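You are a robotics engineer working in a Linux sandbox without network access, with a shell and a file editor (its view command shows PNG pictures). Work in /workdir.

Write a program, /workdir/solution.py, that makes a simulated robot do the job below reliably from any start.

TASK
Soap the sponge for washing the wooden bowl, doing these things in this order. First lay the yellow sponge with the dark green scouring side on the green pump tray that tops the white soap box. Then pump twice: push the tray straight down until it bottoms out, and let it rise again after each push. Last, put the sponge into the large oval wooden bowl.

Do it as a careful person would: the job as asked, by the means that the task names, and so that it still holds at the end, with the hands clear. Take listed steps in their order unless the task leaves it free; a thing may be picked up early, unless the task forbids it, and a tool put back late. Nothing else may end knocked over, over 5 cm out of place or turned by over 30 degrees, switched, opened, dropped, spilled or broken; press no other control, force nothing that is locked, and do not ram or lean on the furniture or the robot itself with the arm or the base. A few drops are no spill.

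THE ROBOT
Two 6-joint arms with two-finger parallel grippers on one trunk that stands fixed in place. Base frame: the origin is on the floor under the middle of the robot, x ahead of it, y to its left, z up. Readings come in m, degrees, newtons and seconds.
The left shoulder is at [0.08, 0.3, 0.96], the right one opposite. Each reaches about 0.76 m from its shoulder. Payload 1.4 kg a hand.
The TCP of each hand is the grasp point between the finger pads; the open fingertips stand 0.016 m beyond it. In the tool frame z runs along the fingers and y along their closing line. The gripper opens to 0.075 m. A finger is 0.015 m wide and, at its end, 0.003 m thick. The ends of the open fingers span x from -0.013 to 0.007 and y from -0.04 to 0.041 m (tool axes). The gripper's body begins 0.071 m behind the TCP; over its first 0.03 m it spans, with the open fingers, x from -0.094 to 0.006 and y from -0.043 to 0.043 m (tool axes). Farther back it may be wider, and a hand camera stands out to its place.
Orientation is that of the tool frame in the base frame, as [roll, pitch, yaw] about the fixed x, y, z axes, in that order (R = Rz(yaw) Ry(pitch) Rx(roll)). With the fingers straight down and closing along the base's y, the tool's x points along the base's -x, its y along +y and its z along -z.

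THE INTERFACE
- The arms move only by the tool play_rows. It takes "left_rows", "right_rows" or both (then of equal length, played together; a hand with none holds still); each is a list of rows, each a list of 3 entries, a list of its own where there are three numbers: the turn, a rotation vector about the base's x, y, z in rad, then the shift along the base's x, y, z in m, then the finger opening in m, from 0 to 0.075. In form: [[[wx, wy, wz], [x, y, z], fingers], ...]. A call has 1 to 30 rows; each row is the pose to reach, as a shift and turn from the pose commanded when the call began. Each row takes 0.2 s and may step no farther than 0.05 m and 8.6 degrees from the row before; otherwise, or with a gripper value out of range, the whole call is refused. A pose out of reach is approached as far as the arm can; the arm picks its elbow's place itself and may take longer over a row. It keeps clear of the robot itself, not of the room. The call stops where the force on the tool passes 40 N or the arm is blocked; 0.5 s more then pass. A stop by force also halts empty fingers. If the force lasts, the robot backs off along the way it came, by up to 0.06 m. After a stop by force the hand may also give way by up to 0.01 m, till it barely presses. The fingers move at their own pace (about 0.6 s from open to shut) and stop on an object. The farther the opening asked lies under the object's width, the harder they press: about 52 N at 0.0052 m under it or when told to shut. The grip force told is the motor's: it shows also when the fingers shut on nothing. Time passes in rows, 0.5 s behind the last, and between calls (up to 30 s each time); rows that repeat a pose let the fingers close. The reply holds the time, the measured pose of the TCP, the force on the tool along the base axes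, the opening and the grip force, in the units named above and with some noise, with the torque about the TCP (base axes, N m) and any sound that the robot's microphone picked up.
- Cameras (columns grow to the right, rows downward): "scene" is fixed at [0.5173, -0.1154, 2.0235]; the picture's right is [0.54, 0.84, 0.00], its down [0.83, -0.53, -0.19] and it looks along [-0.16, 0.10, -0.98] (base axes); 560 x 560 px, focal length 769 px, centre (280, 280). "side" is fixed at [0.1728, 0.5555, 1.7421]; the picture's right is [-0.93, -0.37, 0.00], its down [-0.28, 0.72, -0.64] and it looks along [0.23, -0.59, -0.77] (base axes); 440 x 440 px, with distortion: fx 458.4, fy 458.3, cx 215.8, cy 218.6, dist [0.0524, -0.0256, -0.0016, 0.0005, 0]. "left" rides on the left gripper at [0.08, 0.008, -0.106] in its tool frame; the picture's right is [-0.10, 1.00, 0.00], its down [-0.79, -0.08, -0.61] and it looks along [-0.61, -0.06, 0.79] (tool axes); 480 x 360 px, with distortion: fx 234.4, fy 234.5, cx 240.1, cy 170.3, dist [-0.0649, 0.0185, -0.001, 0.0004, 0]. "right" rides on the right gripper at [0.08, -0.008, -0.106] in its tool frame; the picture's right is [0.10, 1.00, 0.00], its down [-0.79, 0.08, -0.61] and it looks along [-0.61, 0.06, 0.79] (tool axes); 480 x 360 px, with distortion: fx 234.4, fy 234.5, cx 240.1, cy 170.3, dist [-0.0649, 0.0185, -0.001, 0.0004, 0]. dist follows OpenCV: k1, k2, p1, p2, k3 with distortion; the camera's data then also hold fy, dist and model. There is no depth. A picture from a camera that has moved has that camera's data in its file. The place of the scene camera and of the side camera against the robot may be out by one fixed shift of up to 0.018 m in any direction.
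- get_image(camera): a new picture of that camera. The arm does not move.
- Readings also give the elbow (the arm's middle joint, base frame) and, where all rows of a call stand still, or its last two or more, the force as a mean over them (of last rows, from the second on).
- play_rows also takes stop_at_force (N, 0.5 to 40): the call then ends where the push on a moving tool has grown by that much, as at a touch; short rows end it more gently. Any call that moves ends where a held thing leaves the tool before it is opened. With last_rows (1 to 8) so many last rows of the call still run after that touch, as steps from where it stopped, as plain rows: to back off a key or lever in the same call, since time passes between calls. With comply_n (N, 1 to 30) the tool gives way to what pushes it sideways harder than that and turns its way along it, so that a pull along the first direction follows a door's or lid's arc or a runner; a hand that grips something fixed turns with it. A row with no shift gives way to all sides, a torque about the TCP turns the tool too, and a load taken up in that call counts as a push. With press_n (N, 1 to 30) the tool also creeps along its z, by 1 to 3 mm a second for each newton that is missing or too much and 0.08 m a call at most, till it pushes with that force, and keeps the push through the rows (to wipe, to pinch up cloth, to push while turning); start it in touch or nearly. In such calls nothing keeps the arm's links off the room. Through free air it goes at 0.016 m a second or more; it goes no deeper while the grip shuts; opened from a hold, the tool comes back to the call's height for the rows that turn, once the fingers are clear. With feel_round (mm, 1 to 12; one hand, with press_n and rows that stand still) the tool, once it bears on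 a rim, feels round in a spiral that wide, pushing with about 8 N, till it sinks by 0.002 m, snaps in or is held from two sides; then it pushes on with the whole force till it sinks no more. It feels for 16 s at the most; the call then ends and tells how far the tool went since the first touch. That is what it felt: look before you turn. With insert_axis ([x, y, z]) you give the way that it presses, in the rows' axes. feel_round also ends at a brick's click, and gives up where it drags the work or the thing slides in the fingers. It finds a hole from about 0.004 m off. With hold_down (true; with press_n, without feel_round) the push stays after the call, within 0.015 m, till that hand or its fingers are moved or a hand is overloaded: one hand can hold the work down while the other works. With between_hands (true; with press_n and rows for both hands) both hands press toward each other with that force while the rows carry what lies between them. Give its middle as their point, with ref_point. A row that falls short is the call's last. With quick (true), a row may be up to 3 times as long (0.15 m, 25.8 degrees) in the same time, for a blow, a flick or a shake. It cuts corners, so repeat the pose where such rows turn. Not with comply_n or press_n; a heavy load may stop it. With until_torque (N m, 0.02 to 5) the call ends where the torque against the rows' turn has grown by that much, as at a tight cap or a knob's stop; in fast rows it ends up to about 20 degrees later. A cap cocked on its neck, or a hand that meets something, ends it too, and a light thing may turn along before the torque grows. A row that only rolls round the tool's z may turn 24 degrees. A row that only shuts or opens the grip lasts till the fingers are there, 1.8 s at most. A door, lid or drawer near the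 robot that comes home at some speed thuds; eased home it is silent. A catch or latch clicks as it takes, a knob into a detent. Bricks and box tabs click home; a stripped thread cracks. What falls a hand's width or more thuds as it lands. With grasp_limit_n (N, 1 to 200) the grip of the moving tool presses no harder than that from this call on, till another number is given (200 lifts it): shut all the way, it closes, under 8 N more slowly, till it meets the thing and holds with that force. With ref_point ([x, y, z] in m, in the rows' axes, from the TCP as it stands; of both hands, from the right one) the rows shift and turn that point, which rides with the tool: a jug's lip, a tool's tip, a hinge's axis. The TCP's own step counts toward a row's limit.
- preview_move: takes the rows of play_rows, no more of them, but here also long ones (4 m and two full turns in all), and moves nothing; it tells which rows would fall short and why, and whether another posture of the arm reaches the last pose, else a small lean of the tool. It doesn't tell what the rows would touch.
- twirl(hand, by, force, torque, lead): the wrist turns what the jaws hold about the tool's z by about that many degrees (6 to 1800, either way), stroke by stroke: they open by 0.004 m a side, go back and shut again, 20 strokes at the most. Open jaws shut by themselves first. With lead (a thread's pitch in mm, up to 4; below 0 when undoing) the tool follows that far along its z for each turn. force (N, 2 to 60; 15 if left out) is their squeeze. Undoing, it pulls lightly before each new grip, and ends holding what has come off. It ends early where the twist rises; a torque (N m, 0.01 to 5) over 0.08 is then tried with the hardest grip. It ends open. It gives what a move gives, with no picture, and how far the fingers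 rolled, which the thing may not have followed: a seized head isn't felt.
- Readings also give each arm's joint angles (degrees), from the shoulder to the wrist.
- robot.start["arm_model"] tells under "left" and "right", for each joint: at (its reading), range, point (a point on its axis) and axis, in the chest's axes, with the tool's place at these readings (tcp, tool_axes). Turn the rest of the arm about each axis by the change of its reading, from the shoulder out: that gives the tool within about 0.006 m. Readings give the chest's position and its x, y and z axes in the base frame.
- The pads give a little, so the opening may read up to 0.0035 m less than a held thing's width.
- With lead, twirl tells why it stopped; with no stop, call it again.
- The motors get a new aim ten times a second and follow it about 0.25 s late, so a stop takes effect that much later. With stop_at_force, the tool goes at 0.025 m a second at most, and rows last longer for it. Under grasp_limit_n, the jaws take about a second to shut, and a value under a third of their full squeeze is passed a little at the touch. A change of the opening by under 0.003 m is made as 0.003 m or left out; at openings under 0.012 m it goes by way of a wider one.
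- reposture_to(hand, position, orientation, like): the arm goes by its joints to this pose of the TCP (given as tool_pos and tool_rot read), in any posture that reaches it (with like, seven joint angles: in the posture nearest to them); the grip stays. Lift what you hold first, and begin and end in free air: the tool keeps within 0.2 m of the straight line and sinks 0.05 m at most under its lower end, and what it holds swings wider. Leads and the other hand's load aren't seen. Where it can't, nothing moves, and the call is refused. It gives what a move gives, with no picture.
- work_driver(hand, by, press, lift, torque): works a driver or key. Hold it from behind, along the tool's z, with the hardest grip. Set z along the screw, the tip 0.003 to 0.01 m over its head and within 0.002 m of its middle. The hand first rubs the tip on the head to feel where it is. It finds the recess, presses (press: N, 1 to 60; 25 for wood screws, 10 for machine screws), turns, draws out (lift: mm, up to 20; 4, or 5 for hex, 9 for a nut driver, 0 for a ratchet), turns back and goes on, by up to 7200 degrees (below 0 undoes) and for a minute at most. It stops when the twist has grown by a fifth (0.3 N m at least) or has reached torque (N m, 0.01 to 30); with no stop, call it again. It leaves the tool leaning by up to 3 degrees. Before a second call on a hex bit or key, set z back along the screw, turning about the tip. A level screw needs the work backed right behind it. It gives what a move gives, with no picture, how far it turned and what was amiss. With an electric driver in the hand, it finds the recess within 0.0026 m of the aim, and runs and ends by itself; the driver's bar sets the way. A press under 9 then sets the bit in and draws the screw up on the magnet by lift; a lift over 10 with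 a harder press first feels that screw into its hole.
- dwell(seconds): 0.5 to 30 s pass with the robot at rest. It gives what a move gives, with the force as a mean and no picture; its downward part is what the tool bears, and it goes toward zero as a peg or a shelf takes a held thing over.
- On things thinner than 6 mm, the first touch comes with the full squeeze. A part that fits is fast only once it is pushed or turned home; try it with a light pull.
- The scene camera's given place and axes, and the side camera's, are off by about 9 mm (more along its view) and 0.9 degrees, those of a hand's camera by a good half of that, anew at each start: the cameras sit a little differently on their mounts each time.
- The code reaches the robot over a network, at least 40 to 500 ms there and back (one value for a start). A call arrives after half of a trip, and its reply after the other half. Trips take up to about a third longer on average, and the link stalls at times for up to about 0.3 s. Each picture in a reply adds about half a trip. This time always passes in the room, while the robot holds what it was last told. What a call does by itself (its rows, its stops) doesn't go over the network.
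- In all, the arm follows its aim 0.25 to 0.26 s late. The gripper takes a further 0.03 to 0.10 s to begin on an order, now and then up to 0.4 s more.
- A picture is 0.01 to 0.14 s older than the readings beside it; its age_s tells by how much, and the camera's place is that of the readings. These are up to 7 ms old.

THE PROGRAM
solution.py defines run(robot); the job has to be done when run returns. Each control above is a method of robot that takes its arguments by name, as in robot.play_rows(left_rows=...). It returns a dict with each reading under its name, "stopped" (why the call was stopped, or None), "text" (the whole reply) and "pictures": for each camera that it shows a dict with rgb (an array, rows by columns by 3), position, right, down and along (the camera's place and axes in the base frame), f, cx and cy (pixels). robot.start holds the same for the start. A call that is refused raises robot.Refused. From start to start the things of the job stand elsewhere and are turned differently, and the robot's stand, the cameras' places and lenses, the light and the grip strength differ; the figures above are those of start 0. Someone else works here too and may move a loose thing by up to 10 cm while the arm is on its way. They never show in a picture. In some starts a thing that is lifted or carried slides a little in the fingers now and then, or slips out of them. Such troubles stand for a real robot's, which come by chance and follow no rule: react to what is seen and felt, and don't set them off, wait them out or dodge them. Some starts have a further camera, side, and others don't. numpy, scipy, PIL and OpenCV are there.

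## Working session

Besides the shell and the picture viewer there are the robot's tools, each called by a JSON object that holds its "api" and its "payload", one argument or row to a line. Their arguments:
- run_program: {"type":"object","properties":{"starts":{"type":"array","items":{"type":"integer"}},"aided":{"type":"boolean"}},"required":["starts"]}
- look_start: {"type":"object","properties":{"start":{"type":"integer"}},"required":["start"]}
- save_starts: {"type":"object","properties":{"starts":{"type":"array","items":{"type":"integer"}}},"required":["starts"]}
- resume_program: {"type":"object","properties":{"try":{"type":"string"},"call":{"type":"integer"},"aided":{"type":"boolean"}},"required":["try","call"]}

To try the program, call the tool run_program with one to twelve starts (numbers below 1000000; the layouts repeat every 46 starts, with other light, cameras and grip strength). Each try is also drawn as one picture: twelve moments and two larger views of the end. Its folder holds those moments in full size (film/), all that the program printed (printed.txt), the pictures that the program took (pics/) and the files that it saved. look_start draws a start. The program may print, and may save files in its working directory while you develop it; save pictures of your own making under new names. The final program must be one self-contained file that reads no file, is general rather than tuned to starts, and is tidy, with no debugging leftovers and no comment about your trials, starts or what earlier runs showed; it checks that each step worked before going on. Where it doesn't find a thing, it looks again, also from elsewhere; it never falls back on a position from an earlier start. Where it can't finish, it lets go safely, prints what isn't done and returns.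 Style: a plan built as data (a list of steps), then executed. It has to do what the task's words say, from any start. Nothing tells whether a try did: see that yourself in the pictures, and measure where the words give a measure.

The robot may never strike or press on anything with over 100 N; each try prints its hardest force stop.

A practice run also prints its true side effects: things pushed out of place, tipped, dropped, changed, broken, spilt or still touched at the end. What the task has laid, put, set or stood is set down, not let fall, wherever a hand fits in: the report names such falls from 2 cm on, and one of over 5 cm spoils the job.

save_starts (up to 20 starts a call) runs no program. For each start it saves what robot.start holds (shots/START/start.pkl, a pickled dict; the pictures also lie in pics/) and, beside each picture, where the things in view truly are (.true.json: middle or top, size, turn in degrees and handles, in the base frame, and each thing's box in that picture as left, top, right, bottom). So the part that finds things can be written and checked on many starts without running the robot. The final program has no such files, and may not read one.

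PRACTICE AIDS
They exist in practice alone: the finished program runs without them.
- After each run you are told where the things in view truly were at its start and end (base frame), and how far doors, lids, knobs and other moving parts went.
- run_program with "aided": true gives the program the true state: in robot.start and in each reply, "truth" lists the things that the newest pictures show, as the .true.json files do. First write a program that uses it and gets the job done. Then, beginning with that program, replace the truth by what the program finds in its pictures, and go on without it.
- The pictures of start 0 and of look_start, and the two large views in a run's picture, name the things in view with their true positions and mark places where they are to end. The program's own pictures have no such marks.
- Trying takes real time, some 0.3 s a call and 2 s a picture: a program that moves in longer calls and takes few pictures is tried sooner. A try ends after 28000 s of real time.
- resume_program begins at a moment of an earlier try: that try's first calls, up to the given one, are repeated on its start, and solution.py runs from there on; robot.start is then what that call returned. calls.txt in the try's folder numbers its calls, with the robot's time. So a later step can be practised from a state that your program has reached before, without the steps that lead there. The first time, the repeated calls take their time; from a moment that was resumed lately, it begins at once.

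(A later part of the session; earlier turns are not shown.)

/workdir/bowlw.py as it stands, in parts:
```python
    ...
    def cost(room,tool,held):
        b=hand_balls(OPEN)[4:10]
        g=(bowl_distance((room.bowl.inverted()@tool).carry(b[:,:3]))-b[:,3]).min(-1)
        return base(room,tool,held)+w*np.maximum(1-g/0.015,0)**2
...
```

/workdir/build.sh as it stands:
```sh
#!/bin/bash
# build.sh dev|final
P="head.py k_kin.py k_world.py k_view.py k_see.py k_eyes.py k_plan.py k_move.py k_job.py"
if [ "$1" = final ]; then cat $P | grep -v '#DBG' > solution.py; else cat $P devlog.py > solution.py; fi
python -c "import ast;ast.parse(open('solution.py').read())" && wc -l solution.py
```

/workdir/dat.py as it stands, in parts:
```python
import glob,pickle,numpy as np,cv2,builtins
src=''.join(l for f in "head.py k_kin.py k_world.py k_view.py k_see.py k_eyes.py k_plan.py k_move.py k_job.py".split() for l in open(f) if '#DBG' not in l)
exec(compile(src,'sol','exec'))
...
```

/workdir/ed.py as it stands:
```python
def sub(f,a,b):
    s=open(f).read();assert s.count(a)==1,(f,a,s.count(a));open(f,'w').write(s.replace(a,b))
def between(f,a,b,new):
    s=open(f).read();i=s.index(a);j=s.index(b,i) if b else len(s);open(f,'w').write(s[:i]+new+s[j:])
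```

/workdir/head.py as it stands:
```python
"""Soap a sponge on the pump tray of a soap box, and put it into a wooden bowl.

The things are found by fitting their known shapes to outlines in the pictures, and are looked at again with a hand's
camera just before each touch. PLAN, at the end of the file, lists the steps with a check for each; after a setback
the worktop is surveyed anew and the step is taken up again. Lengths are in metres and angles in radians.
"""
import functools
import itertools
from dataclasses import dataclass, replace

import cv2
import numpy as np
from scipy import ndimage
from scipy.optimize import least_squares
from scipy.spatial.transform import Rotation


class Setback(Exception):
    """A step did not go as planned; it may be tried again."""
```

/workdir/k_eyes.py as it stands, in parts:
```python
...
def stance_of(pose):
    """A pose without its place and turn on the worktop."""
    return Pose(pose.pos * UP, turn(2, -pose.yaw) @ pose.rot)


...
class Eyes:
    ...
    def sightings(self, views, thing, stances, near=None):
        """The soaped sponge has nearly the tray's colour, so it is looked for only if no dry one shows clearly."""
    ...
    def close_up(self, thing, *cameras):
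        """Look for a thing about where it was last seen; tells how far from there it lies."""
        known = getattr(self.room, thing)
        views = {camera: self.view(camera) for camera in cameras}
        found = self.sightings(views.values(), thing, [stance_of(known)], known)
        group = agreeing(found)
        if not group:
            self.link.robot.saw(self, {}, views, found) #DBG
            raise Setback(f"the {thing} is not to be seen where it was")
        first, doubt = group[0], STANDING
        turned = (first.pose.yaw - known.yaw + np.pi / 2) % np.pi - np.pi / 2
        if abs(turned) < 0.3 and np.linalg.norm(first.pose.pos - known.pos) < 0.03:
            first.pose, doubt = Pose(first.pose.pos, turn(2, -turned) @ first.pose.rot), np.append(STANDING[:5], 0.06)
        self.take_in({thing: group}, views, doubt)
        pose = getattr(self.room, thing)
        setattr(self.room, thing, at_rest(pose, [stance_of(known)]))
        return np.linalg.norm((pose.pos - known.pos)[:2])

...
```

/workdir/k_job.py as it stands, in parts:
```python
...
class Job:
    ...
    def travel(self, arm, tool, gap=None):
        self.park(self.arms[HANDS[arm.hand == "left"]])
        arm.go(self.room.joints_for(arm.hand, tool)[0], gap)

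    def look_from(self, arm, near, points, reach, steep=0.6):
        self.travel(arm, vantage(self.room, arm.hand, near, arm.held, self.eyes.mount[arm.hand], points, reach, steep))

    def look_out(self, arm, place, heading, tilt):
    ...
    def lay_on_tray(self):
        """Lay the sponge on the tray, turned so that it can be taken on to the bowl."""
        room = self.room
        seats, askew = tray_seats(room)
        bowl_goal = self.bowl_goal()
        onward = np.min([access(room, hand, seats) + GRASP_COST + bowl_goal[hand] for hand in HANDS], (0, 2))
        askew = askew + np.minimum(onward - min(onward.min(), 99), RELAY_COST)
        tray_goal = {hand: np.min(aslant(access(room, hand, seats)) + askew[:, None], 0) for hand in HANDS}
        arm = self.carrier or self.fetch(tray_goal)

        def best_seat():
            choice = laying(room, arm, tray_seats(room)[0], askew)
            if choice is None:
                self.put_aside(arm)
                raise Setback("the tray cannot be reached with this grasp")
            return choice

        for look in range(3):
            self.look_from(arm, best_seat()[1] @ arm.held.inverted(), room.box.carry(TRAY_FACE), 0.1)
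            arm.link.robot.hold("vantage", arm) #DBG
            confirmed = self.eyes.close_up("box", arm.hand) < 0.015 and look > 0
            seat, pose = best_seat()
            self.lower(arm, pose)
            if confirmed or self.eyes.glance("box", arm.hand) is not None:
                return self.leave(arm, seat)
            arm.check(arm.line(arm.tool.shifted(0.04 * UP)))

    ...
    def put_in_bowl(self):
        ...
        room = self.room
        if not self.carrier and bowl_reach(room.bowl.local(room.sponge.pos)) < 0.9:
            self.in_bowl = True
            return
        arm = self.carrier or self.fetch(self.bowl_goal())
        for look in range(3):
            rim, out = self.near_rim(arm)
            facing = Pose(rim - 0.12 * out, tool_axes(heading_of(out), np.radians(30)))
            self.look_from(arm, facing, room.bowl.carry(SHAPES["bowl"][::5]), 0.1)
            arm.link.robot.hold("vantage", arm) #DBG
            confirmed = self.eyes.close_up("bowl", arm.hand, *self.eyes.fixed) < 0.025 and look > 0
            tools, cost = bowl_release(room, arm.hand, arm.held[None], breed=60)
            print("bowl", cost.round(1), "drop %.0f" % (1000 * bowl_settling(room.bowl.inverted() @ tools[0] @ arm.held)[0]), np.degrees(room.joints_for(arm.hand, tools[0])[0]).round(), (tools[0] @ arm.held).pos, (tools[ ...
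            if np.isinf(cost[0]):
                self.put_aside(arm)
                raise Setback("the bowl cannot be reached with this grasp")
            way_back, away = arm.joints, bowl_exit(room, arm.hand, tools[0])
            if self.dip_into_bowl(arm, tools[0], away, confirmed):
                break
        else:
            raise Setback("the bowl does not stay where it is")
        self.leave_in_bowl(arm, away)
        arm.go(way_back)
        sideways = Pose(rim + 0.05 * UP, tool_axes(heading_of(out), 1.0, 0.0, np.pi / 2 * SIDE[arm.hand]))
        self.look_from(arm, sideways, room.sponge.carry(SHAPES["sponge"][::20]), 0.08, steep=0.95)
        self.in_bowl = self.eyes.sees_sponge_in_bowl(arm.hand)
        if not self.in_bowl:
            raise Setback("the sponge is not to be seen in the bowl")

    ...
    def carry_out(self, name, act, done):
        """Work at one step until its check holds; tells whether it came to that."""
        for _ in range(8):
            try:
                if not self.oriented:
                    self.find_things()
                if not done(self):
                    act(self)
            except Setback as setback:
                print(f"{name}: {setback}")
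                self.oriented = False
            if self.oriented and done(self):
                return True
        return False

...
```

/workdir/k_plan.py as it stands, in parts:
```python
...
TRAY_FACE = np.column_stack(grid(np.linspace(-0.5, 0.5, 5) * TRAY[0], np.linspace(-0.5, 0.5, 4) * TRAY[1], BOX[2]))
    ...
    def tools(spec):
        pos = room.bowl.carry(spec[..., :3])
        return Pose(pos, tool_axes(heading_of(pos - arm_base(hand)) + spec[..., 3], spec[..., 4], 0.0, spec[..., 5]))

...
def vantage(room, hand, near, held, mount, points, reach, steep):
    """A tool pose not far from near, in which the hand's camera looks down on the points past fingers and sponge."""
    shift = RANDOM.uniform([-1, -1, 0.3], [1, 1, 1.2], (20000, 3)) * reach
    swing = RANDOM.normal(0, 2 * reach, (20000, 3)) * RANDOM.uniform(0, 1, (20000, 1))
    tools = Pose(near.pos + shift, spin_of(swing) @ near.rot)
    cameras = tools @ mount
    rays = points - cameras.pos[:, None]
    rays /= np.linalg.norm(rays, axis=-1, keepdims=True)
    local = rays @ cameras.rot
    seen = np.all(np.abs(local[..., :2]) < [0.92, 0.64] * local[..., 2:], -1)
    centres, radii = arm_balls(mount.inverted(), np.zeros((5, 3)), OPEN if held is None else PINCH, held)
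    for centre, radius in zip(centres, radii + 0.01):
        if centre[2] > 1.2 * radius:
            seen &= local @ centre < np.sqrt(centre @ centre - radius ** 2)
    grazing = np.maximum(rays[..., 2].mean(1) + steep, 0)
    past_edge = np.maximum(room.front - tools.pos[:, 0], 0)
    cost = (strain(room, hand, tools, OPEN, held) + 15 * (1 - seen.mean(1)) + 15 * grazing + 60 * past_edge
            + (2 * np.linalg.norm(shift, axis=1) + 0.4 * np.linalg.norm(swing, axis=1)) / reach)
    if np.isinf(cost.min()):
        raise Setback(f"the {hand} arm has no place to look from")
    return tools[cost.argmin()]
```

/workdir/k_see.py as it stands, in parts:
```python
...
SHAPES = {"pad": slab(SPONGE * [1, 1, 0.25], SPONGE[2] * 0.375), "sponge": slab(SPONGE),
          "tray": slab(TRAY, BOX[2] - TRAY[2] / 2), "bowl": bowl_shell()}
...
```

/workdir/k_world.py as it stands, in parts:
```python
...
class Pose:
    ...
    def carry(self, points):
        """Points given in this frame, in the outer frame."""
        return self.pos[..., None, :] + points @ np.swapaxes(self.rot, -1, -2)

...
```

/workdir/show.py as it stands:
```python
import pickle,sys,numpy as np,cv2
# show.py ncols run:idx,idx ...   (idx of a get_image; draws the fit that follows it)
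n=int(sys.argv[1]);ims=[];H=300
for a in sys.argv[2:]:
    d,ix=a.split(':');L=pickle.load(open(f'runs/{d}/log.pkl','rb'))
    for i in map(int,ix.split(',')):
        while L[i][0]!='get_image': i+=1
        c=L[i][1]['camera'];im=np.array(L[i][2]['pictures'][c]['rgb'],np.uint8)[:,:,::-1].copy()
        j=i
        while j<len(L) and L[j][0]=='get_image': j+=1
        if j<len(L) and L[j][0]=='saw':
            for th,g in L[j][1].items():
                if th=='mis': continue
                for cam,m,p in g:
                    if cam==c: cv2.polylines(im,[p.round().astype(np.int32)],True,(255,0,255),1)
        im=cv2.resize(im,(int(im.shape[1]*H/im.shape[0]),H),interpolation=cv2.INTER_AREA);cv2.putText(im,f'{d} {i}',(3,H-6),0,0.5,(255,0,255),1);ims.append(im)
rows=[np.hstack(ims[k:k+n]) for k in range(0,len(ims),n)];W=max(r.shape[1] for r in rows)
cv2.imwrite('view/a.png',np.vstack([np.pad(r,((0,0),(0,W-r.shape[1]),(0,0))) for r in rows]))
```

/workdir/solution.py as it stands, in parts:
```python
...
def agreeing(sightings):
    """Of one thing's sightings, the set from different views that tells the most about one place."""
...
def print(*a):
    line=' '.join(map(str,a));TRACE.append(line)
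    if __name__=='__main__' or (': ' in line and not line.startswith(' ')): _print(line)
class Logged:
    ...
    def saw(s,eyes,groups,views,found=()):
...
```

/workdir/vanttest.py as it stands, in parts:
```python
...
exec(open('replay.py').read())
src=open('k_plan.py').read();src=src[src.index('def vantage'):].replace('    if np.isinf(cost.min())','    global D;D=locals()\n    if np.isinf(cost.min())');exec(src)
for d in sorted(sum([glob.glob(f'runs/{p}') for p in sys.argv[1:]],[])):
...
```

```bash
cd /workdir && export OMP_NUM_THREADS=1 && python - <<'E'
from ed import *
sub('k_plan.py','''    """A tool pose not far from near, in which the hand's camera looks down on the points past fingers and sponge."""''','''    """A tool pose not far from near, in which the hand's camera looks down on the points past fingers and sponge,
    and the share of the points that it sees."""''')
sub('k_plan.py','''    return tools[cost.argmin()]


# ---''','''    return tools[cost.argmin()], seen[cost.argmin()].mean()


# ---''') if False else None
s=open('k_plan.py').read()
assert s.rstrip().endswith('return tools[cost.argmin()]')
s=s.rstrip()+', seen[cost.argmin()].mean()\n'
open('k_plan.py','w').write(s)
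sub('k_job.py','''    def look_from(self, arm, near, points, reach, steep=0.6):
        self.travel(arm, vantage(self.room, arm.hand, near, arm.held, self.eyes.mount[arm.hand], points, reach, steep))
''','''    def look_from(self, arm, near, points, reaches, steep=0.6):
        """Go where the hand's camera sees most of the points, within the least of these distances that allows it."""
        for reach in reaches:
            tool, share = vantage(self.room, arm.hand, near, arm.held, self.eyes.mount[arm.hand], points, reach, steep)
            if share > 0.57:
                break
        self.travel(arm, tool)
''')
sub('k_job.py','room.box.carry(TRAY_FACE), 0.1)','room.box.carry(TRAY_FACE), [0.1, 0.13, 0.16])')
sub('k_job.py','room.bowl.carry(SHAPES["bowl"][::5]), 0.1)','room.bowl.carry(SHAPES["bowl"][::5]), [0.1])')
sub('k_job.py','[::20]), 0.08, steep=0.95)','[::20]), [0.08], steep=0.95)')
E
tail -c 200 k_plan.py; head -3 k_move.py; for x in "036_start108 24 36" "036_start110 42 56" "036_start116 78 92" "035_start99 50 62" "035_start81 46 58"; do set -- $x; echo "--- $1"; sed -n $2,$3p runs/$1/trace.txt; done; python show.py 3 036_start108:57 036_start110:98 036_start116:157 035_start99:112 035_start81:101
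```

```text
4 * np.linalg.norm(swing, axis=1)) / reach)
    if np.isinf(cost.min()):
        raise Setback(f"the {hand} arm has no place to look from")
    return tools[cost.argmin()], seen[cost.argmin()].mean()


# ---------------------------------------------------------------- moving
--- 036_start108
  50 glance sponge 0.37 [ 1 -1 -5]
  leg 16: out 17 side -0.9
  leg 24: out 24 side -0.6
  leg 33: out 32 side -0.1
  leg 45: out 51 side -1.2
  leg 60: out 56 side 0.6
  caught 0
  58 saw NONE 0.16 0.15 0.15 0.03 0.03
lay the sponge on the tray: the sponge is not to be seen where it was
  65 saw bowl 0.60/0.71/0.59/0.55 d[  4 -11   0] 1° sponge 0.85/0.83/0.64 d[ 2 -6  1] 0°
== 67 #54 pump the first time
  70 saw sponge 0.62 d[-3  7  1] -1° mis z7 [-3  1 -1]
  push left tilt 35: 21.3 mm 2.2 N 0.008
--- 036_start110
  push left tilt 50: 20.0 mm 1.7 N 0.0055
  push left tilt 50: 24.4 mm 1.5 N 0.008
  push left tilt 50: 26.6 mm 4.0 N 0.008
  push left tilt 50: 28.6 mm 4.8 N 0.008
  push left tilt 50: 31.0 mm 5.4 N 0.008
  95 saw sponge 1.00 d[ 1 -1 -2] -2° mis z-9 [0 5 0] S
== 97 #79 put the sponge into the bowl
fetch left 50.1 60.0 -0.013 relay left 32.7
  99 saw NONE  S
put the sponge into the bowl: the sponge is not to be seen where it was
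  106 saw box 0.66/0.39 d[0 6 3] 1° bowl 0.80/0.78/0.62 d[ 2  6 -1] 0° sponge 0.29/0.61/0.47/0.39 d[ 0  6 -1] 0° S
fetch left 53.4 60.0 -0.013 relay left 33.8
  111 saw sponge 0.60 d[ 2  7 -2] 0° mis z-8 [2 6 0] S
  off [ 2.  1. 13.] 1.0
  116 saw sponge 0.60 d[ 2  8 -2] -0° mis z-9 [1 6 0] S
--- 036_start116
  140 before g0.1 off [ 0.4 -1.8  0.4] [ 0.421 -0.071  0.926]
  141 before g5.4 off [-0.3 -1.5 -0.2] [ 0.422 -0.069  0.926]
  143 gripped r g8.6 33mm true-believed [ 2 -1 -5] top 20 at [ 0.421 -0.071  0.932]
  145 lifted r g8.5 33mm true-believed [ 2 -1 -4] top 20 at [ 0.42  -0.072  0.957]
  147 vantage r g8.5 33mm true-believed [ 3  3 -3] top 28 at [ 0.387 -0.182  1.112]
  150 saw bowl 0.55/0.37 d[ 2  2 -1] 2° mis z5 [0 1 1] S
bowl [0.5] drop 6 [  7.  48.  48.  45. -10. -10.] [ 0.638 -0.207  0.948] [0.35  0.021 0.937]
  154 saw bowl 0.27 d[10 10  0] -1° S
  158 saw NONE 0.16 0.16 0.03 0.03 0.00 S
  161 vantage r g8.2 33mm true-believed [ 2 -1 -5] top 27 at [ 0.404 -0.202  1.094]
  164 saw bowl 0.50/0.39 d[ 5  0 -1] 2° mis z0 [-2  0  2] S
bowl [0.4] drop 6 [ 7. 49. 49. 41. -5. -8.] [ 0.651 -0.219  0.95 ] [0.38  0.01  0.925]
  172 release r g8.4 33mm true-believed [ 5  0 -8] top 26 at [ 0.657 -0.219  0.947]
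  left [-0.031 -0.008  0.062] 0.0317 0.1
  in bowl right 55.1
--- 035_start99
  97 before g0.0 off [0.2 0.  0.9] [0.464 0.086 0.973]
  98 before g5.8 off [-0.3 -0.7  1. ] [0.465 0.086 0.973]
  100 gripped r g9.6 33mm true-believed [ 2  6 -3] top 18 at [0.466 0.085 0.984]
  102 lifted r g9.7 33mm true-believed [ 1  6 -2] top 17 at [0.466 0.085 1.015]
  106 vantage r g9.7 33mm true-believed [3 5 4] top 50 at [ 0.475 -0.122  1.088]
  109 saw bowl 0.37/0.62 d[1 2 0] -3° mis z4 [ 2  2 -3] S
bowl [10.4] drop 19 [11. 59. 32. 28. -2. -1.] [ 0.74  -0.162  0.969] [ 0.976 -0.05  -0.214]
  113 saw NONE 0.16 0.12 0.09 0.09 0.08 S
  116 vantage r g9.0 33mm true-believed [ 1  1 -3] top 51 at [ 0.495 -0.122  1.076]
  119 saw bowl 0.33/0.63 d[-2  1  0] -3° mis z7 [ 2  2 -3] S
bowl [9.9] drop 19 [10. 58. 34. 26. -6. -2.] [ 0.74  -0.158  0.968] [ 0.974 -0.034 -0.225]
  127 release r g9.4 33mm true-believed [ 3 -1  1] top 50 at [ 0.745 -0.16   0.97 ]
  left [-0.043 -0.013  0.053] 0.0322 0.0
--- 035_start81
  push right tilt 35: 16.1 mm 5.2 N 0.008
  push right tilt 35: 19.6 mm 6.0 N 0.008
  push right tilt 35: 22.7 mm 7.2 N 0.008
  push right tilt 35: 26.3 mm 11.3 N 0.008
  97 saw sponge 0.80 d[ 7 10  2] 3° mis z18 [ 1 -1  0] S
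== 99 #80 put the sponge into the bowl
fetch right 11.1 50.0 -0.0 relay right 23.6
  102 saw NONE  S
put the sponge into the bowl: the sponge is not to be seen where it was
  109 saw box 0.68/0.54/0.23 d[ 2  7 12] -1° bowl 0.84/0.62/0.60/0.60 d[ 4  9 -3] 1° sponge 0.67/0.71/0.62/0.59 d[ 2  6 -6] -0° S
fetch right 6.5 50.0 -0.0 relay right 16.8
  113 saw sponge 0.57 d[8 2 2] 1° mis z16 [ 0 -5  1] S
  off [ 2.  7. 29.] 1.0
```

View /workdir/view/a.png

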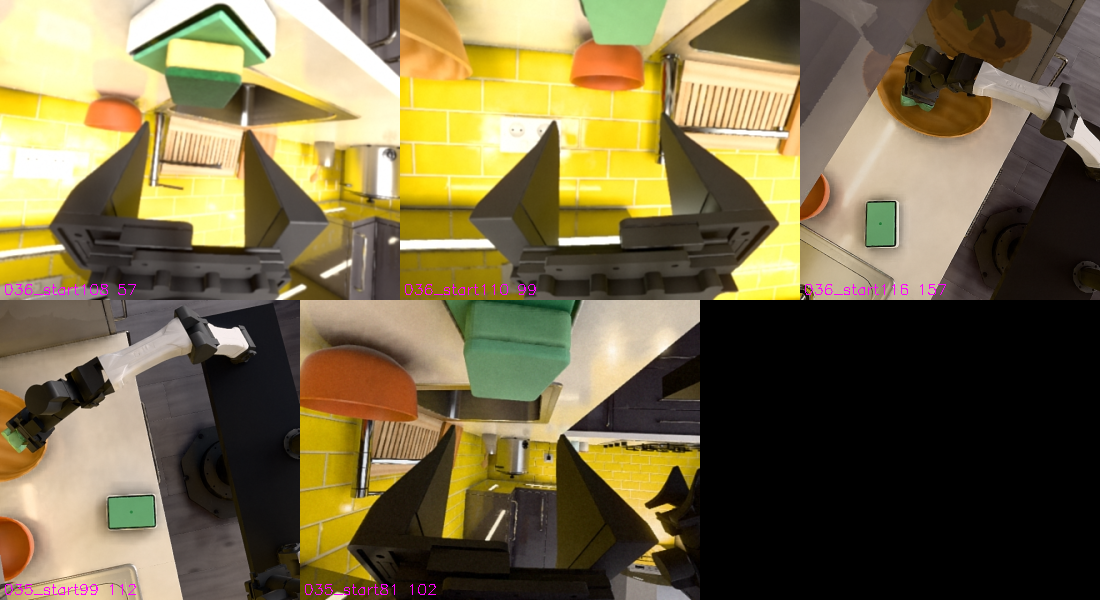

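```bash
cd /workdir && python - <<'E'
from ed import *
sub('k_job.py','''            except Setback as setback:
                print(f"{name}: {setback}")''','''            except (Setback, ValueError, cv2.error) as setback:  # the last two: an outline too poor to be fitted
                print(f"{name}: {setback}")''')
sub('k_eyes.py','''        found = self.sightings(views.values(), thing, [stance_of(known)], known)
        group = agreeing(found)
        if not group:
            self.link.robot.saw(self, {}, views, found) #DBG
''','''        group = agreeing(self.sightings(views.values(), thing, [stance_of(known)], known))
        if not group:
            self.link.robot.saw(self, {}, views) #DBG
''')
E
mkdir -p old/v22 && cp head.py k_*.py old/v22/ && ./build.sh final && awk 'length>120' solution.py; grep -n "link.robot\.\|DBG\|truth\|open(\|pickle\|print(" solution.py; python -m pyflakes solution.py 2>&1 | head; python -c "import solution; print(len(solution.PLAN))"
```

```text
1716 solution.py
1683:                print(f"{name}: {setback}")
1695:                print(setback)
1714:            print("Not done: " + "; ".join(name for name, _, _ in PLAN[number:]))
1716:    print("Done: the sponge is soaped and lies in the bowl.")
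python3.13: No module named pyflakes
6
```

{"api": "run_program", "payload": {
  "starts": [200,201,202,203,204,205,206,207,208,209,210,211],
  "aided": false
}}

```text
start 200: the program ran to its end; ended at 243 s after 141 calls; force stops 0; side effects: none; picture: runs/037_start200/film.png
truly, at the start (base frame, m): sponge middle [0.507, -0.066, 0.926]; washing-up soap caddy middle [0.536, 0.13, 0.93], turned 162.0 degrees; soap caddy tray middle [0.536, 0.13, 0.954], slid to -0.0 (shut 0.0, open 0.008); wooden dough bowl middle [0.801, -0.225, 0.962], turned -29.0 degrees; linen top drawer middle [0.703, -0.106, 0.755], slid to 0.0 (shut 0.0, open 0.43); sink cupboard right door middle [0.509, 0.351, 0.512], turned to 0.0 degrees (shut 0.0, open 105.0)
truly, at the end (base frame, m): sponge middle [0.754, -0.205, 0.969]; washing-up soap caddy middle [0.536, 0.13, 0.93], turned 162.0 degrees; soap caddy tray middle [0.536, 0.13, 0.954], slid to -0.0 (shut 0.0, open 0.008); wooden dough bowl middle [0.801, -0.225, 0.962], turned -29.0 degrees
truly, parts that move: soap caddy tray slides from 0 (shut) to 8 (open) mm: -0 at the start, -0 to 8 on the way, -0 at the end; linen top drawer slides from 0 (shut) to 430 (open) mm: 0 at the start, 0 to 0 on the way, 0 at the end; sink cupboard right door turns from 0 (shut) to 105 (open) degrees: 0 at the start, 0 to 0 on the way, 0 at the end; second splashback socket switch turns from -7 (shut) to 7 (open) degrees: 7 at the start, 7 to 7 on the way, 7 at the end; splashback socket switch turns from -7 (shut) to 7 (open) degrees: -7 at the start, -7 to -7 on the way, -7 at the end
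Done: the sponge is soaped and lies in the bowl.

start 201: the program ran to its end; ended at 185 s after 110 calls; force stops 0; side effects: none; picture: runs/037_start201/film.png
truly, at the start (base frame, m): sponge middle [0.436, -0.111, 0.926]; washing-up soap caddy middle [0.451, 0.042, 0.93], turned 169.0 degrees; soap caddy tray middle [0.451, 0.042, 0.954], slid to -0.0 (shut 0.0, open 0.008); wooden dough bowl middle [0.702, -0.3, 0.962], turned 162.0 degrees; linen top drawer middle [0.603, -0.156, 0.755], slid to 0.0 (shut 0.0, open 0.43); sink cupboard right door middle [0.409, 0.301, 0.512], turned to 0.0 degrees (shut 0.0, open 105.0)
truly, at the end (base frame, m): sponge middle [0.633, -0.304, 0.957]; washing-up soap caddy middle [0.451, 0.042, 0.93], turned 169.0 degrees; soap caddy tray middle [0.451, 0.042, 0.954], slid to -0.0 (shut 0.0, open 0.008); wooden dough bowl middle [0.702, -0.3, 0.962], turned 162.0 degrees
truly, parts that move: soap caddy tray slides from 0 (shut) to 8 (open) mm: -0 at the start, -0 to 8 on the way, -0 at the end; linen top drawer slides from 0 (shut) to 430 (open) mm: 0 at the start, 0 to 0 on the way, 0 at the end; sink cupboard right door turns from 0 (shut) to 105 (open) degrees: 0 at the start, 0 to 0 on the way, 0 at the end; second splashback socket switch turns from -7 (shut) to 7 (open) degrees: 7 at the start, 7 to 7 on the way, 7 at the end; splashback socket switch turns from -7 (shut) to 7 (open) degrees: -7 at the start, -7 to -7 on the way, -7 at the end
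Done: the sponge is soaped and lies in the bowl.

start 202: the program ran to its end; ended at 389 s after 195 calls; force stops 0; side effects: sponge was let fall 3 cm into its place; picture: runs/037_start202/film.png
truly, at the start (base frame, m): sponge middle [0.467, 0.049, 0.926]; washing-up soap caddy middle [0.678, 0.175, 0.93], turned -166.0 degrees; soap caddy tray middle [0.678, 0.175, 0.954], slid to -0.0 (shut 0.0, open 0.008); wooden dough bowl middle [0.741, -0.126, 0.962], turned 0.0 degrees; linen top drawer middle [0.603, -0.006, 0.755], slid to 0.0 (shut 0.0, open 0.43); sink cupboard right door middle [0.409, 0.451, 0.512], turned to 0.0 degrees (shut 0.0, open 105.0)
truly, at the end (base frame, m): sponge middle [0.73, -0.142, 0.938]; washing-up soap caddy middle [0.678, 0.175, 0.93], turned -166.0 degrees; soap caddy tray middle [0.678, 0.175, 0.954], slid to -0.0 (shut 0.0, open 0.008); wooden dough bowl middle [0.741, -0.126, 0.962], turned 0.0 degrees
truly, parts that move: soap caddy tray slides from 0 (shut) to 8 (open) mm: -0 at the start, -0 to 8 on the way, -0 at the end; linen top drawer slides from 0 (shut) to 430 (open) mm: 0 at the start, 0 to 0 on the way, 0 at the end; sink cupboard right door turns from 0 (shut) to 105 (open) degrees: 0 at the start, 0 to 0 on the way, 0 at the end; linen middle drawer slides from 0 (shut) to 430 (open) mm: 0 at the start, 0 to 0 on the way, 0 at the end; kitchen tap lever turns from 0 (shut) to 48 (open) degrees: -0 at the start, -0 to -0 on the way, -0 at the end; splashback socket switch turns from -7 (shut) to 7 (open) degrees: -7 at the start, -7 to -7 on the way, -7 at the end; second splashback socket switch turns from -7 (shut) to 7 (open) degrees: 7 at the start, 7 to 7 on the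 way, 7 at the end
lay the sponge on the tray: the tray cannot be reached with this grasp
Done: the sponge is soaped and lies in the bowl.

start 203: the program ran to its end; ended at 255 s after 118 calls; force stops 0; side effects: none; picture: runs/037_start203/film.png
truly, at the start (base frame, m): sponge middle [0.419, -0.018, 0.926]; washing-up soap caddy middle [0.514, 0.163, 0.93], turned -178.0 degrees; soap caddy tray middle [0.514, 0.163, 0.954], slid to -0.0 (shut 0.0, open 0.008); wooden dough bowl middle [0.73, -0.272, 0.962], turned -174.0 degrees; linen top drawer middle [0.603, -0.106, 0.755], slid to 0.0 (shut 0.0, open 0.43); sink cupboard right door middle [0.409, 0.351, 0.512], turned to 0.0 degrees (shut 0.0, open 105.0)
truly, at the end (base frame, m): sponge middle [0.679, -0.3, 0.947]; washing-up soap caddy middle [0.514, 0.163, 0.93], turned -178.0 degrees; soap caddy tray middle [0.514, 0.163, 0.954], slid to -0.0 (shut 0.0, open 0.008); wooden dough bowl middle [0.73, -0.272, 0.962], turned -174.0 degrees
truly, parts that move: soap caddy tray slides from 0 (shut) to 8 (open) mm: -0 at the start, -0 to 8 on the way, -0 at the end; linen top drawer slides from 0 (shut) to 430 (open) mm: 0 at the start, 0 to 0 on the way, 0 at the end; sink cupboard right door turns from 0 (shut) to 105 (open) degrees: 0 at the start, 0 to 0 on the way, 0 at the end; second splashback socket switch turns from -7 (shut) to 7 (open) degrees: 7 at the start, 7 to 7 on the way, 7 at the end; splashback socket switch turns from -7 (shut) to 7 (open) degrees: -7 at the start, -7 to -7 on the way, -7 at the end
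Done: the sponge is soaped and lies in the bowl.

start 204: the program ran to its end; ended at 262 s after 109 calls; force stops 0; side effects: none; picture: runs/037_start204/film.png
truly, at the start (base frame, m): sponge middle [0.401, 0.126, 0.926]; washing-up soap caddy middle [0.556, 0.176, 0.93], turned -10.0 degrees; soap caddy tray middle [0.556, 0.176, 0.954], slid to -0.0 (shut 0.0, open 0.008); wooden dough bowl middle [0.597, -0.165, 0.962], turned -141.0 degrees; sink cupboard right door middle [0.409, 0.401, 0.512], turned to 0.0 degrees (shut 0.0, open 105.0); linen top drawer middle [0.603, -0.056, 0.755], slid to 0.0 (shut 0.0, open 0.43)
truly, at the end (base frame, m): sponge middle [0.525, -0.197, 0.96]; washing-up soap caddy middle [0.556, 0.176, 0.93], turned -10.0 degrees; soap caddy tray middle [0.556, 0.176, 0.954], slid to -0.0 (shut 0.0, open 0.008); wooden dough bowl middle [0.597, -0.165, 0.962], turned -141.0 degrees
truly, parts that move: soap caddy tray slides from 0 (shut) to 8 (open) mm: -0 at the start, -0 to 8 on the way, -0 at the end; sink cupboard right door turns from 0 (shut) to 105 (open) degrees: 0 at the start, 0 to 0 on the way, 0 at the end; linen top drawer slides from 0 (shut) to 430 (open) mm: 0 at the start, 0 to 0 on the way, 0 at the end; kitchen tap lever turns from 0 (shut) to 48 (open) degrees: -0 at the start, -0 to -0 on the way, -0 at the end
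Done: the sponge is soaped and lies in the bowl.

start 205: the program ran to its end; ended at 277 s after 142 calls; force stops 0; side effects: sponge was let fall 3 cm into its place; picture: runs/037_start205/film.png
truly, at the start (base frame, m): sponge middle [0.368, -0.187, 0.926]; washing-up soap caddy middle [0.423, -0.01, 0.93], turned -10.0 degrees; soap caddy tray middle [0.423, -0.01, 0.954], slid to -0.0 (shut 0.0, open 0.008); wooden dough bowl middle [0.771, -0.331, 0.962], turned -57.0 degrees
truly, at the end (base frame, m): sponge middle [0.774, -0.306, 0.942]; washing-up soap caddy middle [0.495, -0.077, 0.93], turned -15.0 degrees; soap caddy tray middle [0.495, -0.077, 0.954], slid to -0.0 (shut 0.0, open 0.008); wooden dough bowl middle [0.771, -0.331, 0.962], turned -57.0 degrees
truly, parts that move: soap caddy tray slides from 0 (shut) to 8 (open) mm: -0 at the start, -0 to 8 on the way, -0 at the end; linen top drawer slides from 0 (shut) to 430 (open) mm: 0 at the start, 0 to 0 on the way, 0 at the end; second splashback socket switch turns from -7 (shut) to 7 (open) degrees: 7 at the start, 7 to 7 on the way, 7 at the end; splashback socket switch turns from -7 (shut) to 7 (open) degrees: -7 at the start, -7 to -7 on the way, -7 at the end
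lay the sponge on the tray: the box is not to be seen where it was
Done: the sponge is soaped and lies in the bowl.

start 206: the program ran to its end; ended at 228 s after 112 calls; force stops 0; side effects: none; picture: runs/037_start206/film.png
truly, at the start (base frame, m): sponge middle [0.398, -0.096, 0.926]; washing-up soap caddy middle [0.377, 0.098, 0.93], turned -73.0 degrees; soap caddy tray middle [0.377, 0.098, 0.954], slid to -0.0 (shut 0.0, open 0.008); wooden dough bowl middle [0.817, -0.283, 0.962], turned -83.0 degrees; linen top drawer middle [0.553, -0.156, 0.755], slid to 0.0 (shut 0.0, open 0.43)
truly, at the end (base frame, m): sponge middle [0.789, -0.265, 0.969]; washing-up soap caddy middle [0.424, 0.042, 0.93], turned -72.0 degrees; soap caddy tray middle [0.424, 0.042, 0.954], slid to -0.0 (shut 0.0, open 0.008); wooden dough bowl middle [0.816, -0.283, 0.962], turned -83.0 degrees
truly, parts that move: soap caddy tray slides from 0 (shut) to 8 (open) mm: -0 at the start, -0 to 8 on the way, -0 at the end; linen top drawer slides from 0 (shut) to 430 (open) mm: 0 at the start, 0 to 0 on the way, 0 at the end; kitchen tap lever turns from 0 (shut) to 48 (open) degrees: -0 at the start, -0 to -0 on the way, -0 at the end; splashback socket switch turns from -7 (shut) to 7 (open) degrees: -7 at the start, -7 to -7 on the way, -7 at the end; second splashback socket switch turns from -7 (shut) to 7 (open) degrees: 7 at the start, 7 to 7 on the way, 7 at the end
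lay the sponge on the tray: the box is not to be seen where it was
Done: the sponge is soaped and lies in the bowl.

start 207: the program ran to its end; ended at 208 s after 125 calls; force stops 0; side effects: none; picture: runs/037_start207/film.png
truly, at the start (base frame, m): sponge middle [0.52, -0.069, 0.926]; washing-up soap caddy middle [0.626, 0.081, 0.93], turned 63.0 degrees; soap caddy tray middle [0.626, 0.081, 0.954], slid to -0.0 (shut 0.0, open 0.008); wooden dough bowl middle [0.714, -0.199, 0.962], turned 82.0 degrees; linen top drawer middle [0.553, -0.106, 0.755], slid to 0.0 (shut 0.0, open 0.43)
truly, at the end (base frame, m): sponge middle [0.721, -0.237, 0.944]; washing-up soap caddy middle [0.626, 0.081, 0.93], turned 63.0 degrees; soap caddy tray middle [0.626, 0.081, 0.954], slid to -0.0 (shut 0.0, open 0.008); wooden dough bowl middle [0.714, -0.199, 0.962], turned 82.0 degrees
truly, parts that move: soap caddy tray slides from 0 (shut) to 8 (open) mm: -0 at the start, -0 to 8 on the way, -0 at the end; linen top drawer slides from 0 (shut) to 430 (open) mm: 0 at the start, 0 to 0 on the way, 0 at the end; splashback socket switch turns from -7 (shut) to 7 (open) degrees: -7 at the start, -7 to -7 on the way, -7 at the end; linen middle drawer slides from 0 (shut) to 430 (open) mm: 0 at the start, 0 to 0 on the way, 0 at the end; kitchen tap lever turns from 0 (shut) to 48 (open) degrees: -0 at the start, -0 to -0 on the way, -0 at the end; second splashback socket switch turns from -7 (shut) to 7 (open) degrees: 7 at the start, 7 to 7 on the way, 7 at the end
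Done: the sponge is soaped and lies in the bowl.

start 208: the program ran to its end; ended at 322 s after 178 calls; force stops 0; side effects: none; picture: runs/037_start208/film.png
truly, at the start (base frame, m): sponge middle [0.515, 0.02, 0.926]; washing-up soap caddy middle [0.544, 0.157, 0.93], turned 120.0 degrees; soap caddy tray middle [0.544, 0.157, 0.954], slid to -0.0 (shut 0.0, open 0.008); wooden dough bowl middle [0.591, -0.229, 0.962], turned -174.0 degrees; linen top drawer middle [0.553, -0.056, 0.755], slid to 0.0 (shut 0.0, open 0.43)
truly, at the end (base frame, m): sponge middle [0.658, -0.216, 0.949]; washing-up soap caddy middle [0.536, 0.07, 0.93], turned 122.0 degrees; soap caddy tray middle [0.536, 0.07, 0.954], slid to -0.0 (shut 0.0, open 0.008); wooden dough bowl middle [0.591, -0.229, 0.962], turned -174.0 degrees
truly, parts that move: soap caddy tray slides from 0 (shut) to 8 (open) mm: -0 at the start, -0 to 8 on the way, -0 at the end; linen top drawer slides from 0 (shut) to 430 (open) mm: 0 at the start, 0 to 0 on the way, 0 at the end; linen middle drawer slides from 0 (shut) to 430 (open) mm: 0 at the start, 0 to 0 on the way, 0 at the end; splashback socket switch turns from -7 (shut) to 7 (open) degrees: -7 at the start, -7 to -7 on the way, -7 at the end; second splashback socket switch turns from -7 (shut) to 7 (open) degrees: 7 at the start, 7 to 7 on the way, 7 at the end; kitchen tap lever turns from 0 (shut) to 48 (open) degrees: -0 at the start, -0 to -0 on the way, -0 at the end
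lay the sponge on the tray: the box is not to be seen where it was
put the sponge into the bowl: the sponge slipped out of the hand
Done: the sponge is soaped and lies in the bowl.

start 209: the program ran to its end; ended at 240 s after 108 calls; force stops 0; side effects: none; picture: runs/037_start209/film.png
truly, at the start (base frame, m): sponge middle [0.416, 0.094, 0.926]; washing-up soap caddy middle [0.559, 0.114, 0.93], turned -109.0 degrees; soap caddy tray middle [0.559, 0.114, 0.954], slid to -0.0 (shut 0.0, open 0.008); wooden dough bowl middle [0.605, -0.214, 0.962], turned -116.0 degrees; linen top drawer middle [0.603, -0.106, 0.755], slid to 0.0 (shut 0.0, open 0.43); sink cupboard right door middle [0.409, 0.351, 0.512], turned to 0.0 degrees (shut 0.0, open 105.0)
truly, at the end (base frame, m): sponge middle [0.582, -0.237, 0.942]; washing-up soap caddy middle [0.559, 0.114, 0.93], turned -109.0 degrees; soap caddy tray middle [0.559, 0.114, 0.954], slid to -0.0 (shut 0.0, open 0.008); wooden dough bowl middle [0.605, -0.214, 0.962], turned -116.0 degrees
truly, parts that move: soap caddy tray slides from 0 (shut) to 8 (open) mm: -0 at the start, -0 to 8 on the way, -0 at the end; linen top drawer slides from 0 (shut) to 430 (open) mm: 0 at the start, 0 to 0 on the way, 0 at the end; sink cupboard right door turns from 0 (shut) to 105 (open) degrees: 0 at the start, 0 to 0 on the way, 0 at the end; kitchen tap lever turns from 0 (shut) to 48 (open) degrees: -0 at the start, -0 to -0 on the way, -0 at the end
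Done: the sponge is soaped and lies in the bowl.

start 210: the program ran to its end; ended at 272 s after 134 calls; force stops 0; side effects: none; picture: runs/037_start210/film.png
truly, at the start (base frame, m): sponge middle [0.522, -0.055, 0.926]; washing-up soap caddy middle [0.489, 0.17, 0.932], turned -169.0 degrees; soap caddy tray middle [0.489, 0.169, 0.955], slid to -0.0 (shut 0.0, open 0.008); wooden dough bowl middle [0.788, -0.227, 0.962], turned -122.0 degrees; linen top drawer middle [0.603, -0.106, 0.755], slid to 0.0 (shut 0.0, open 0.43); sink cupboard right door middle [0.409, 0.351, 0.512], turned to 0.0 degrees (shut 0.0, open 105.0)
truly, at the end (base frame, m): sponge middle [0.772, -0.243, 0.969]; washing-up soap caddy middle [0.489, 0.169, 0.932], turned -169.0 degrees; soap caddy tray middle [0.489, 0.169, 0.955], slid to -0.0 (shut 0.0, open 0.008); wooden dough bowl middle [0.788, -0.227, 0.962], turned -122.0 degrees
truly, parts that move: soap caddy tray slides from 0 (shut) to 8 (open) mm: -0 at the start, -0 to 8 on the way, -0 at the end; linen top drawer slides from 0 (shut) to 430 (open) mm: 0 at the start, 0 to 0 on the way, 0 at the end; sink cupboard right door turns from 0 (shut) to 105 (open) degrees: 0 at the start, 0 to 0 on the way, 0 at the end; linen middle drawer slides from 0 (shut) to 430 (open) mm: 0 at the start, 0 to 0 on the way, 0 at the end; splashback socket switch turns from -7 (shut) to 7 (open) degrees: -7 at the start, -7 to -7 on the way, -7 at the end; second splashback socket switch turns from -7 (shut) to 7 (open) degrees: 7 at the start, 7 to 7 on the way, 7 at the end
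Done: the sponge is soaped and lies in the bowl.

start 211: the program ran to its end; ended at 276 s after 144 calls; force stops 0; side effects: none; picture: runs/037_start211/film.png
truly, at the start (base frame, m): sponge middle [0.504, -0.065, 0.926]; washing-up soap caddy middle [0.495, 0.133, 0.93], turned -177.0 degrees; soap caddy tray middle [0.495, 0.133, 0.954], slid to -0.0 (shut 0.0, open 0.008); wooden dough bowl middle [0.81, -0.177, 0.962], turned -100.0 degrees; linen top drawer middle [0.603, -0.106, 0.755], slid to 0.0 (shut 0.0, open 0.43); sink cupboard right door middle [0.409, 0.351, 0.512], turned to 0.0 degrees (shut 0.0, open 105.0)
truly, at the end (base frame, m): sponge middle [0.793, -0.191, 0.969]; washing-up soap caddy middle [0.495, 0.133, 0.93], turned -177.0 degrees; soap caddy tray middle [0.495, 0.133, 0.954], slid to -0.0 (shut 0.0, open 0.008); wooden dough bowl middle [0.81, -0.177, 0.962], turned -100.0 degrees
truly, parts that move: soap caddy tray slides from 0 (shut) to 8 (open) mm: -0 at the start, -0 to 8 on the way, -0 at the end; linen top drawer slides from 0 (shut) to 430 (open) mm: 0 at the start, 0 to 0 on the way, 0 at the end; sink cupboard right door turns from 0 (shut) to 105 (open) degrees: 0 at the start, 0 to 0 on the way, 0 at the end; linen middle drawer slides from 0 (shut) to 430 (open) mm: 0 at the start, 0 to 0 on the way, 0 at the end; second splashback socket switch turns from -7 (shut) to 7 (open) degrees: 7 at the start, 7 to 7 on the way, 7 at the end; splashback socket switch turns from -7 (shut) to 7 (open) degrees: -7 at the start, -7 to -7 on the way, -7 at the end
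Done: the sponge is soaped and lies in the bowl.
```

View /workdir/runs/037_start208/film.png

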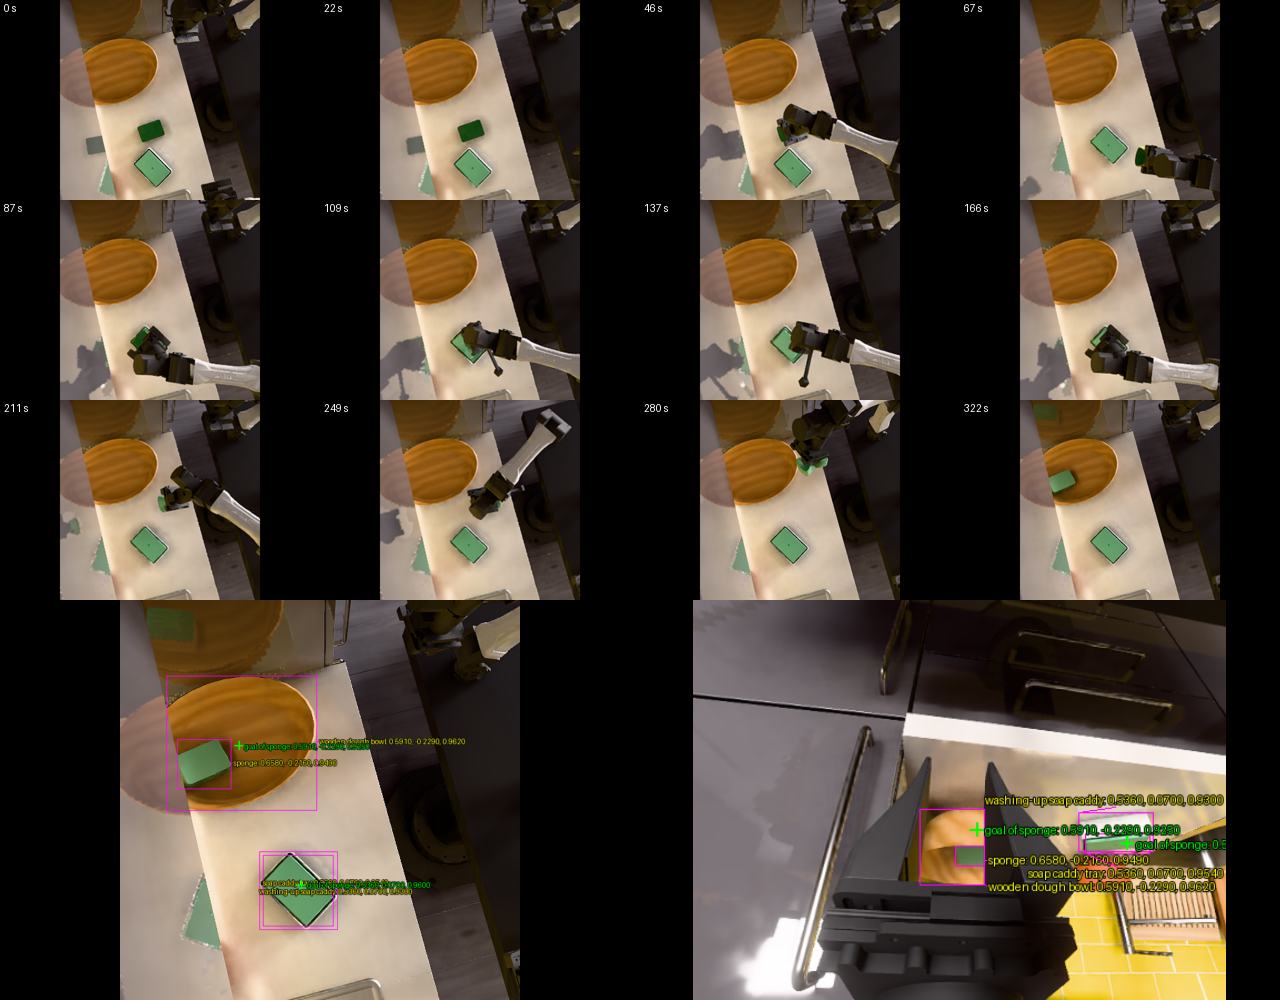

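View /workdir/runs/037_start202/film.png

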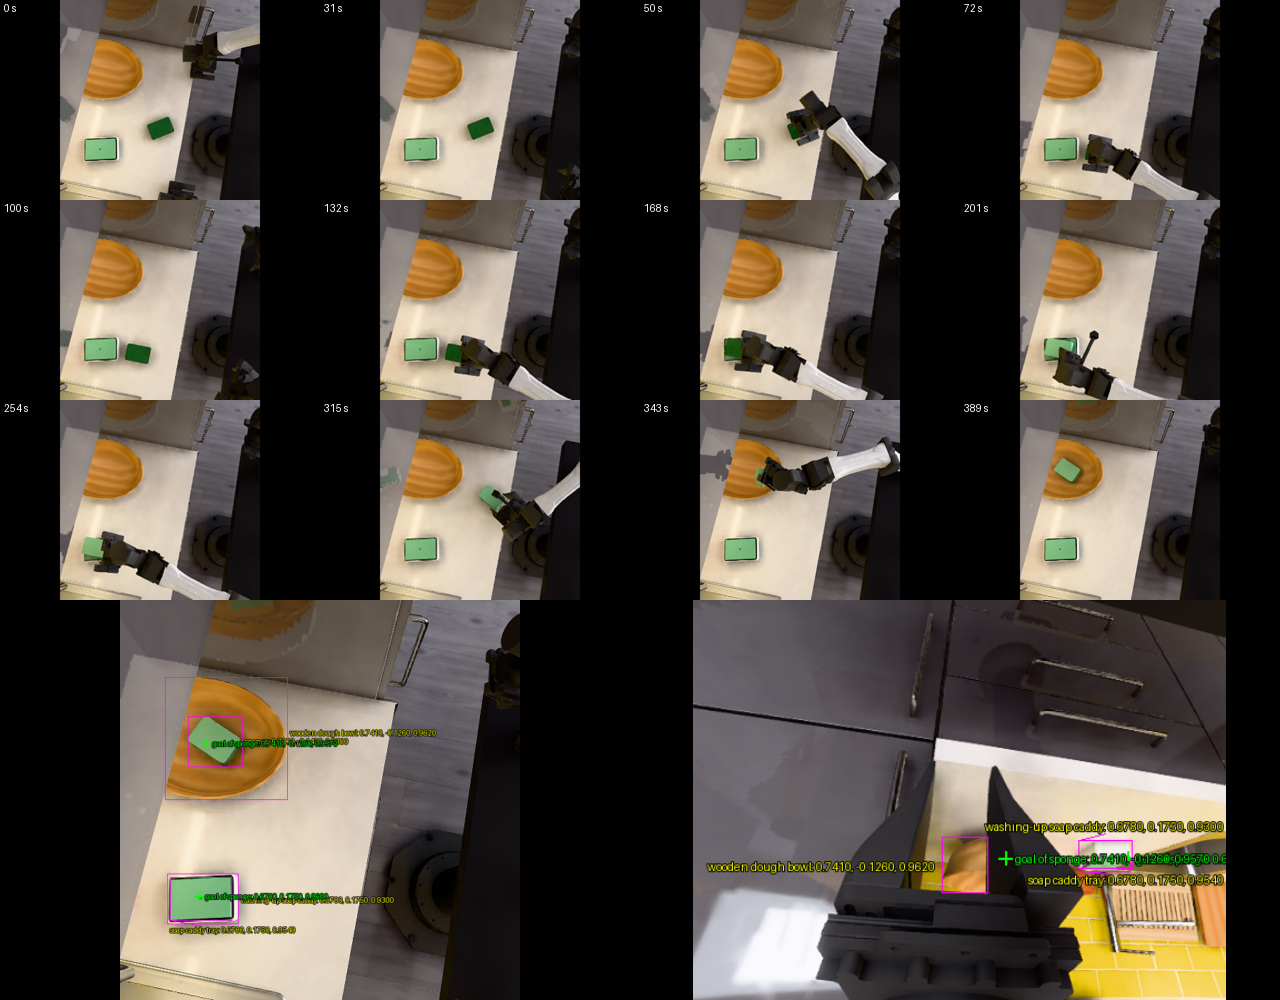

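```bash
cd /workdir; ls runs/037_start208 runs/037_start208/film; ls runs/037_start208/pics | head -100 | tr '\n' ' '; head -30 runs/037_start208/calls.txt | cut -c1-250
```

```text
runs/037_start208:
calls.txt
film
film.png
pics
printed.txt
solution.py

runs/037_start208/film:
00_0s.png
01_22s.png
02_46s.png
03_67s.png
04_87s.png
05_109s.png
06_137s.png
07_166s.png
08_211s.png
09_249s.png
10_280s.png
11_322s.png
000_left.json 000_left.png 000_right.json 000_right.png 000_scene.json 000_scene.png 000_side.json 000_side.png 004_scene.json 004_scene.png 005_side.json 005_side.png 006_left.json 006_left.png 007_right.json 007_right.png 011_left.json 011_left.png 015_left.json 015_left.png 017_left.json 017_left.png 021_left.json 021_left.png 026_left.json 026_left.png 035_left.json 035_left.png 038_left.json 038_left.png 043_left.json 043_left.png 046_scene.json 046_scene.png 047_side.json 047_side.png 048_left.json 048_left.png 049_right.json 049_right.png 052_left.json 052_left.png 055_left.json 055_left.png 058_left.json 058_left.png 061_left.json 061_left.png 068_left.json 068_left.png 069_left.json 069_left.png 072_left.json 072_left.png 087_left.json 087_left.png 090_left.json 090_left.png 102_left.json 102_left.png 106_left.json 106_left.png 109_left.json 109_left.png 111_left.json 111_left.png 123_scene.json 123_scene.png 124_side.json 124_side.png 125_left.json 125_left.png 126_right.json 126_right.png 130_left.json 130_left.png 133_left.json 133_left.png 135_left.json 135_left.png 146_left.json 146_left.png 149_left.json 149_left.png 156_left.json 156_left.png 157_left.json 157_left.png 161_right.json 161_right.png 164_right.json 164_right.png 168_right.json 168_right.png 178_right.json 178_right.png 179_scene.json 179_scene.png 180_side.json 180_side.png 1 4.9 s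 play_rows
2 9.5 s play_rows
3 9.6 s get_image
4 9.8 s get_image
5 10.0 s get_image
6 10.3 s get_image
7 21.9 s play_rows
8 26.1 s play_rows
9 26.3 s get_image
10 29.3 s play_rows
11 30.2 s play_rows
12 30.3 s get_image
13 33.6 s play_rows
14 33.8 s get_image
15 35.1 s play_rows
16 36.5 s play_rows
17 36.7 s get_image
18 39.8 s play_rows
19 40.8 s play_rows
20 41.9 s play_rows
21 42.0 s get_image
22 43.5 s play_rows
23 45.3 s play_rows
24 46.4 s play_rows
25 47.7 s play_rows
26 49.1 s play_rows
27 54.8 s play_rows
28 54.9 s get_image
29 57.3 s play_rows
30 59.0 s play_rows
```

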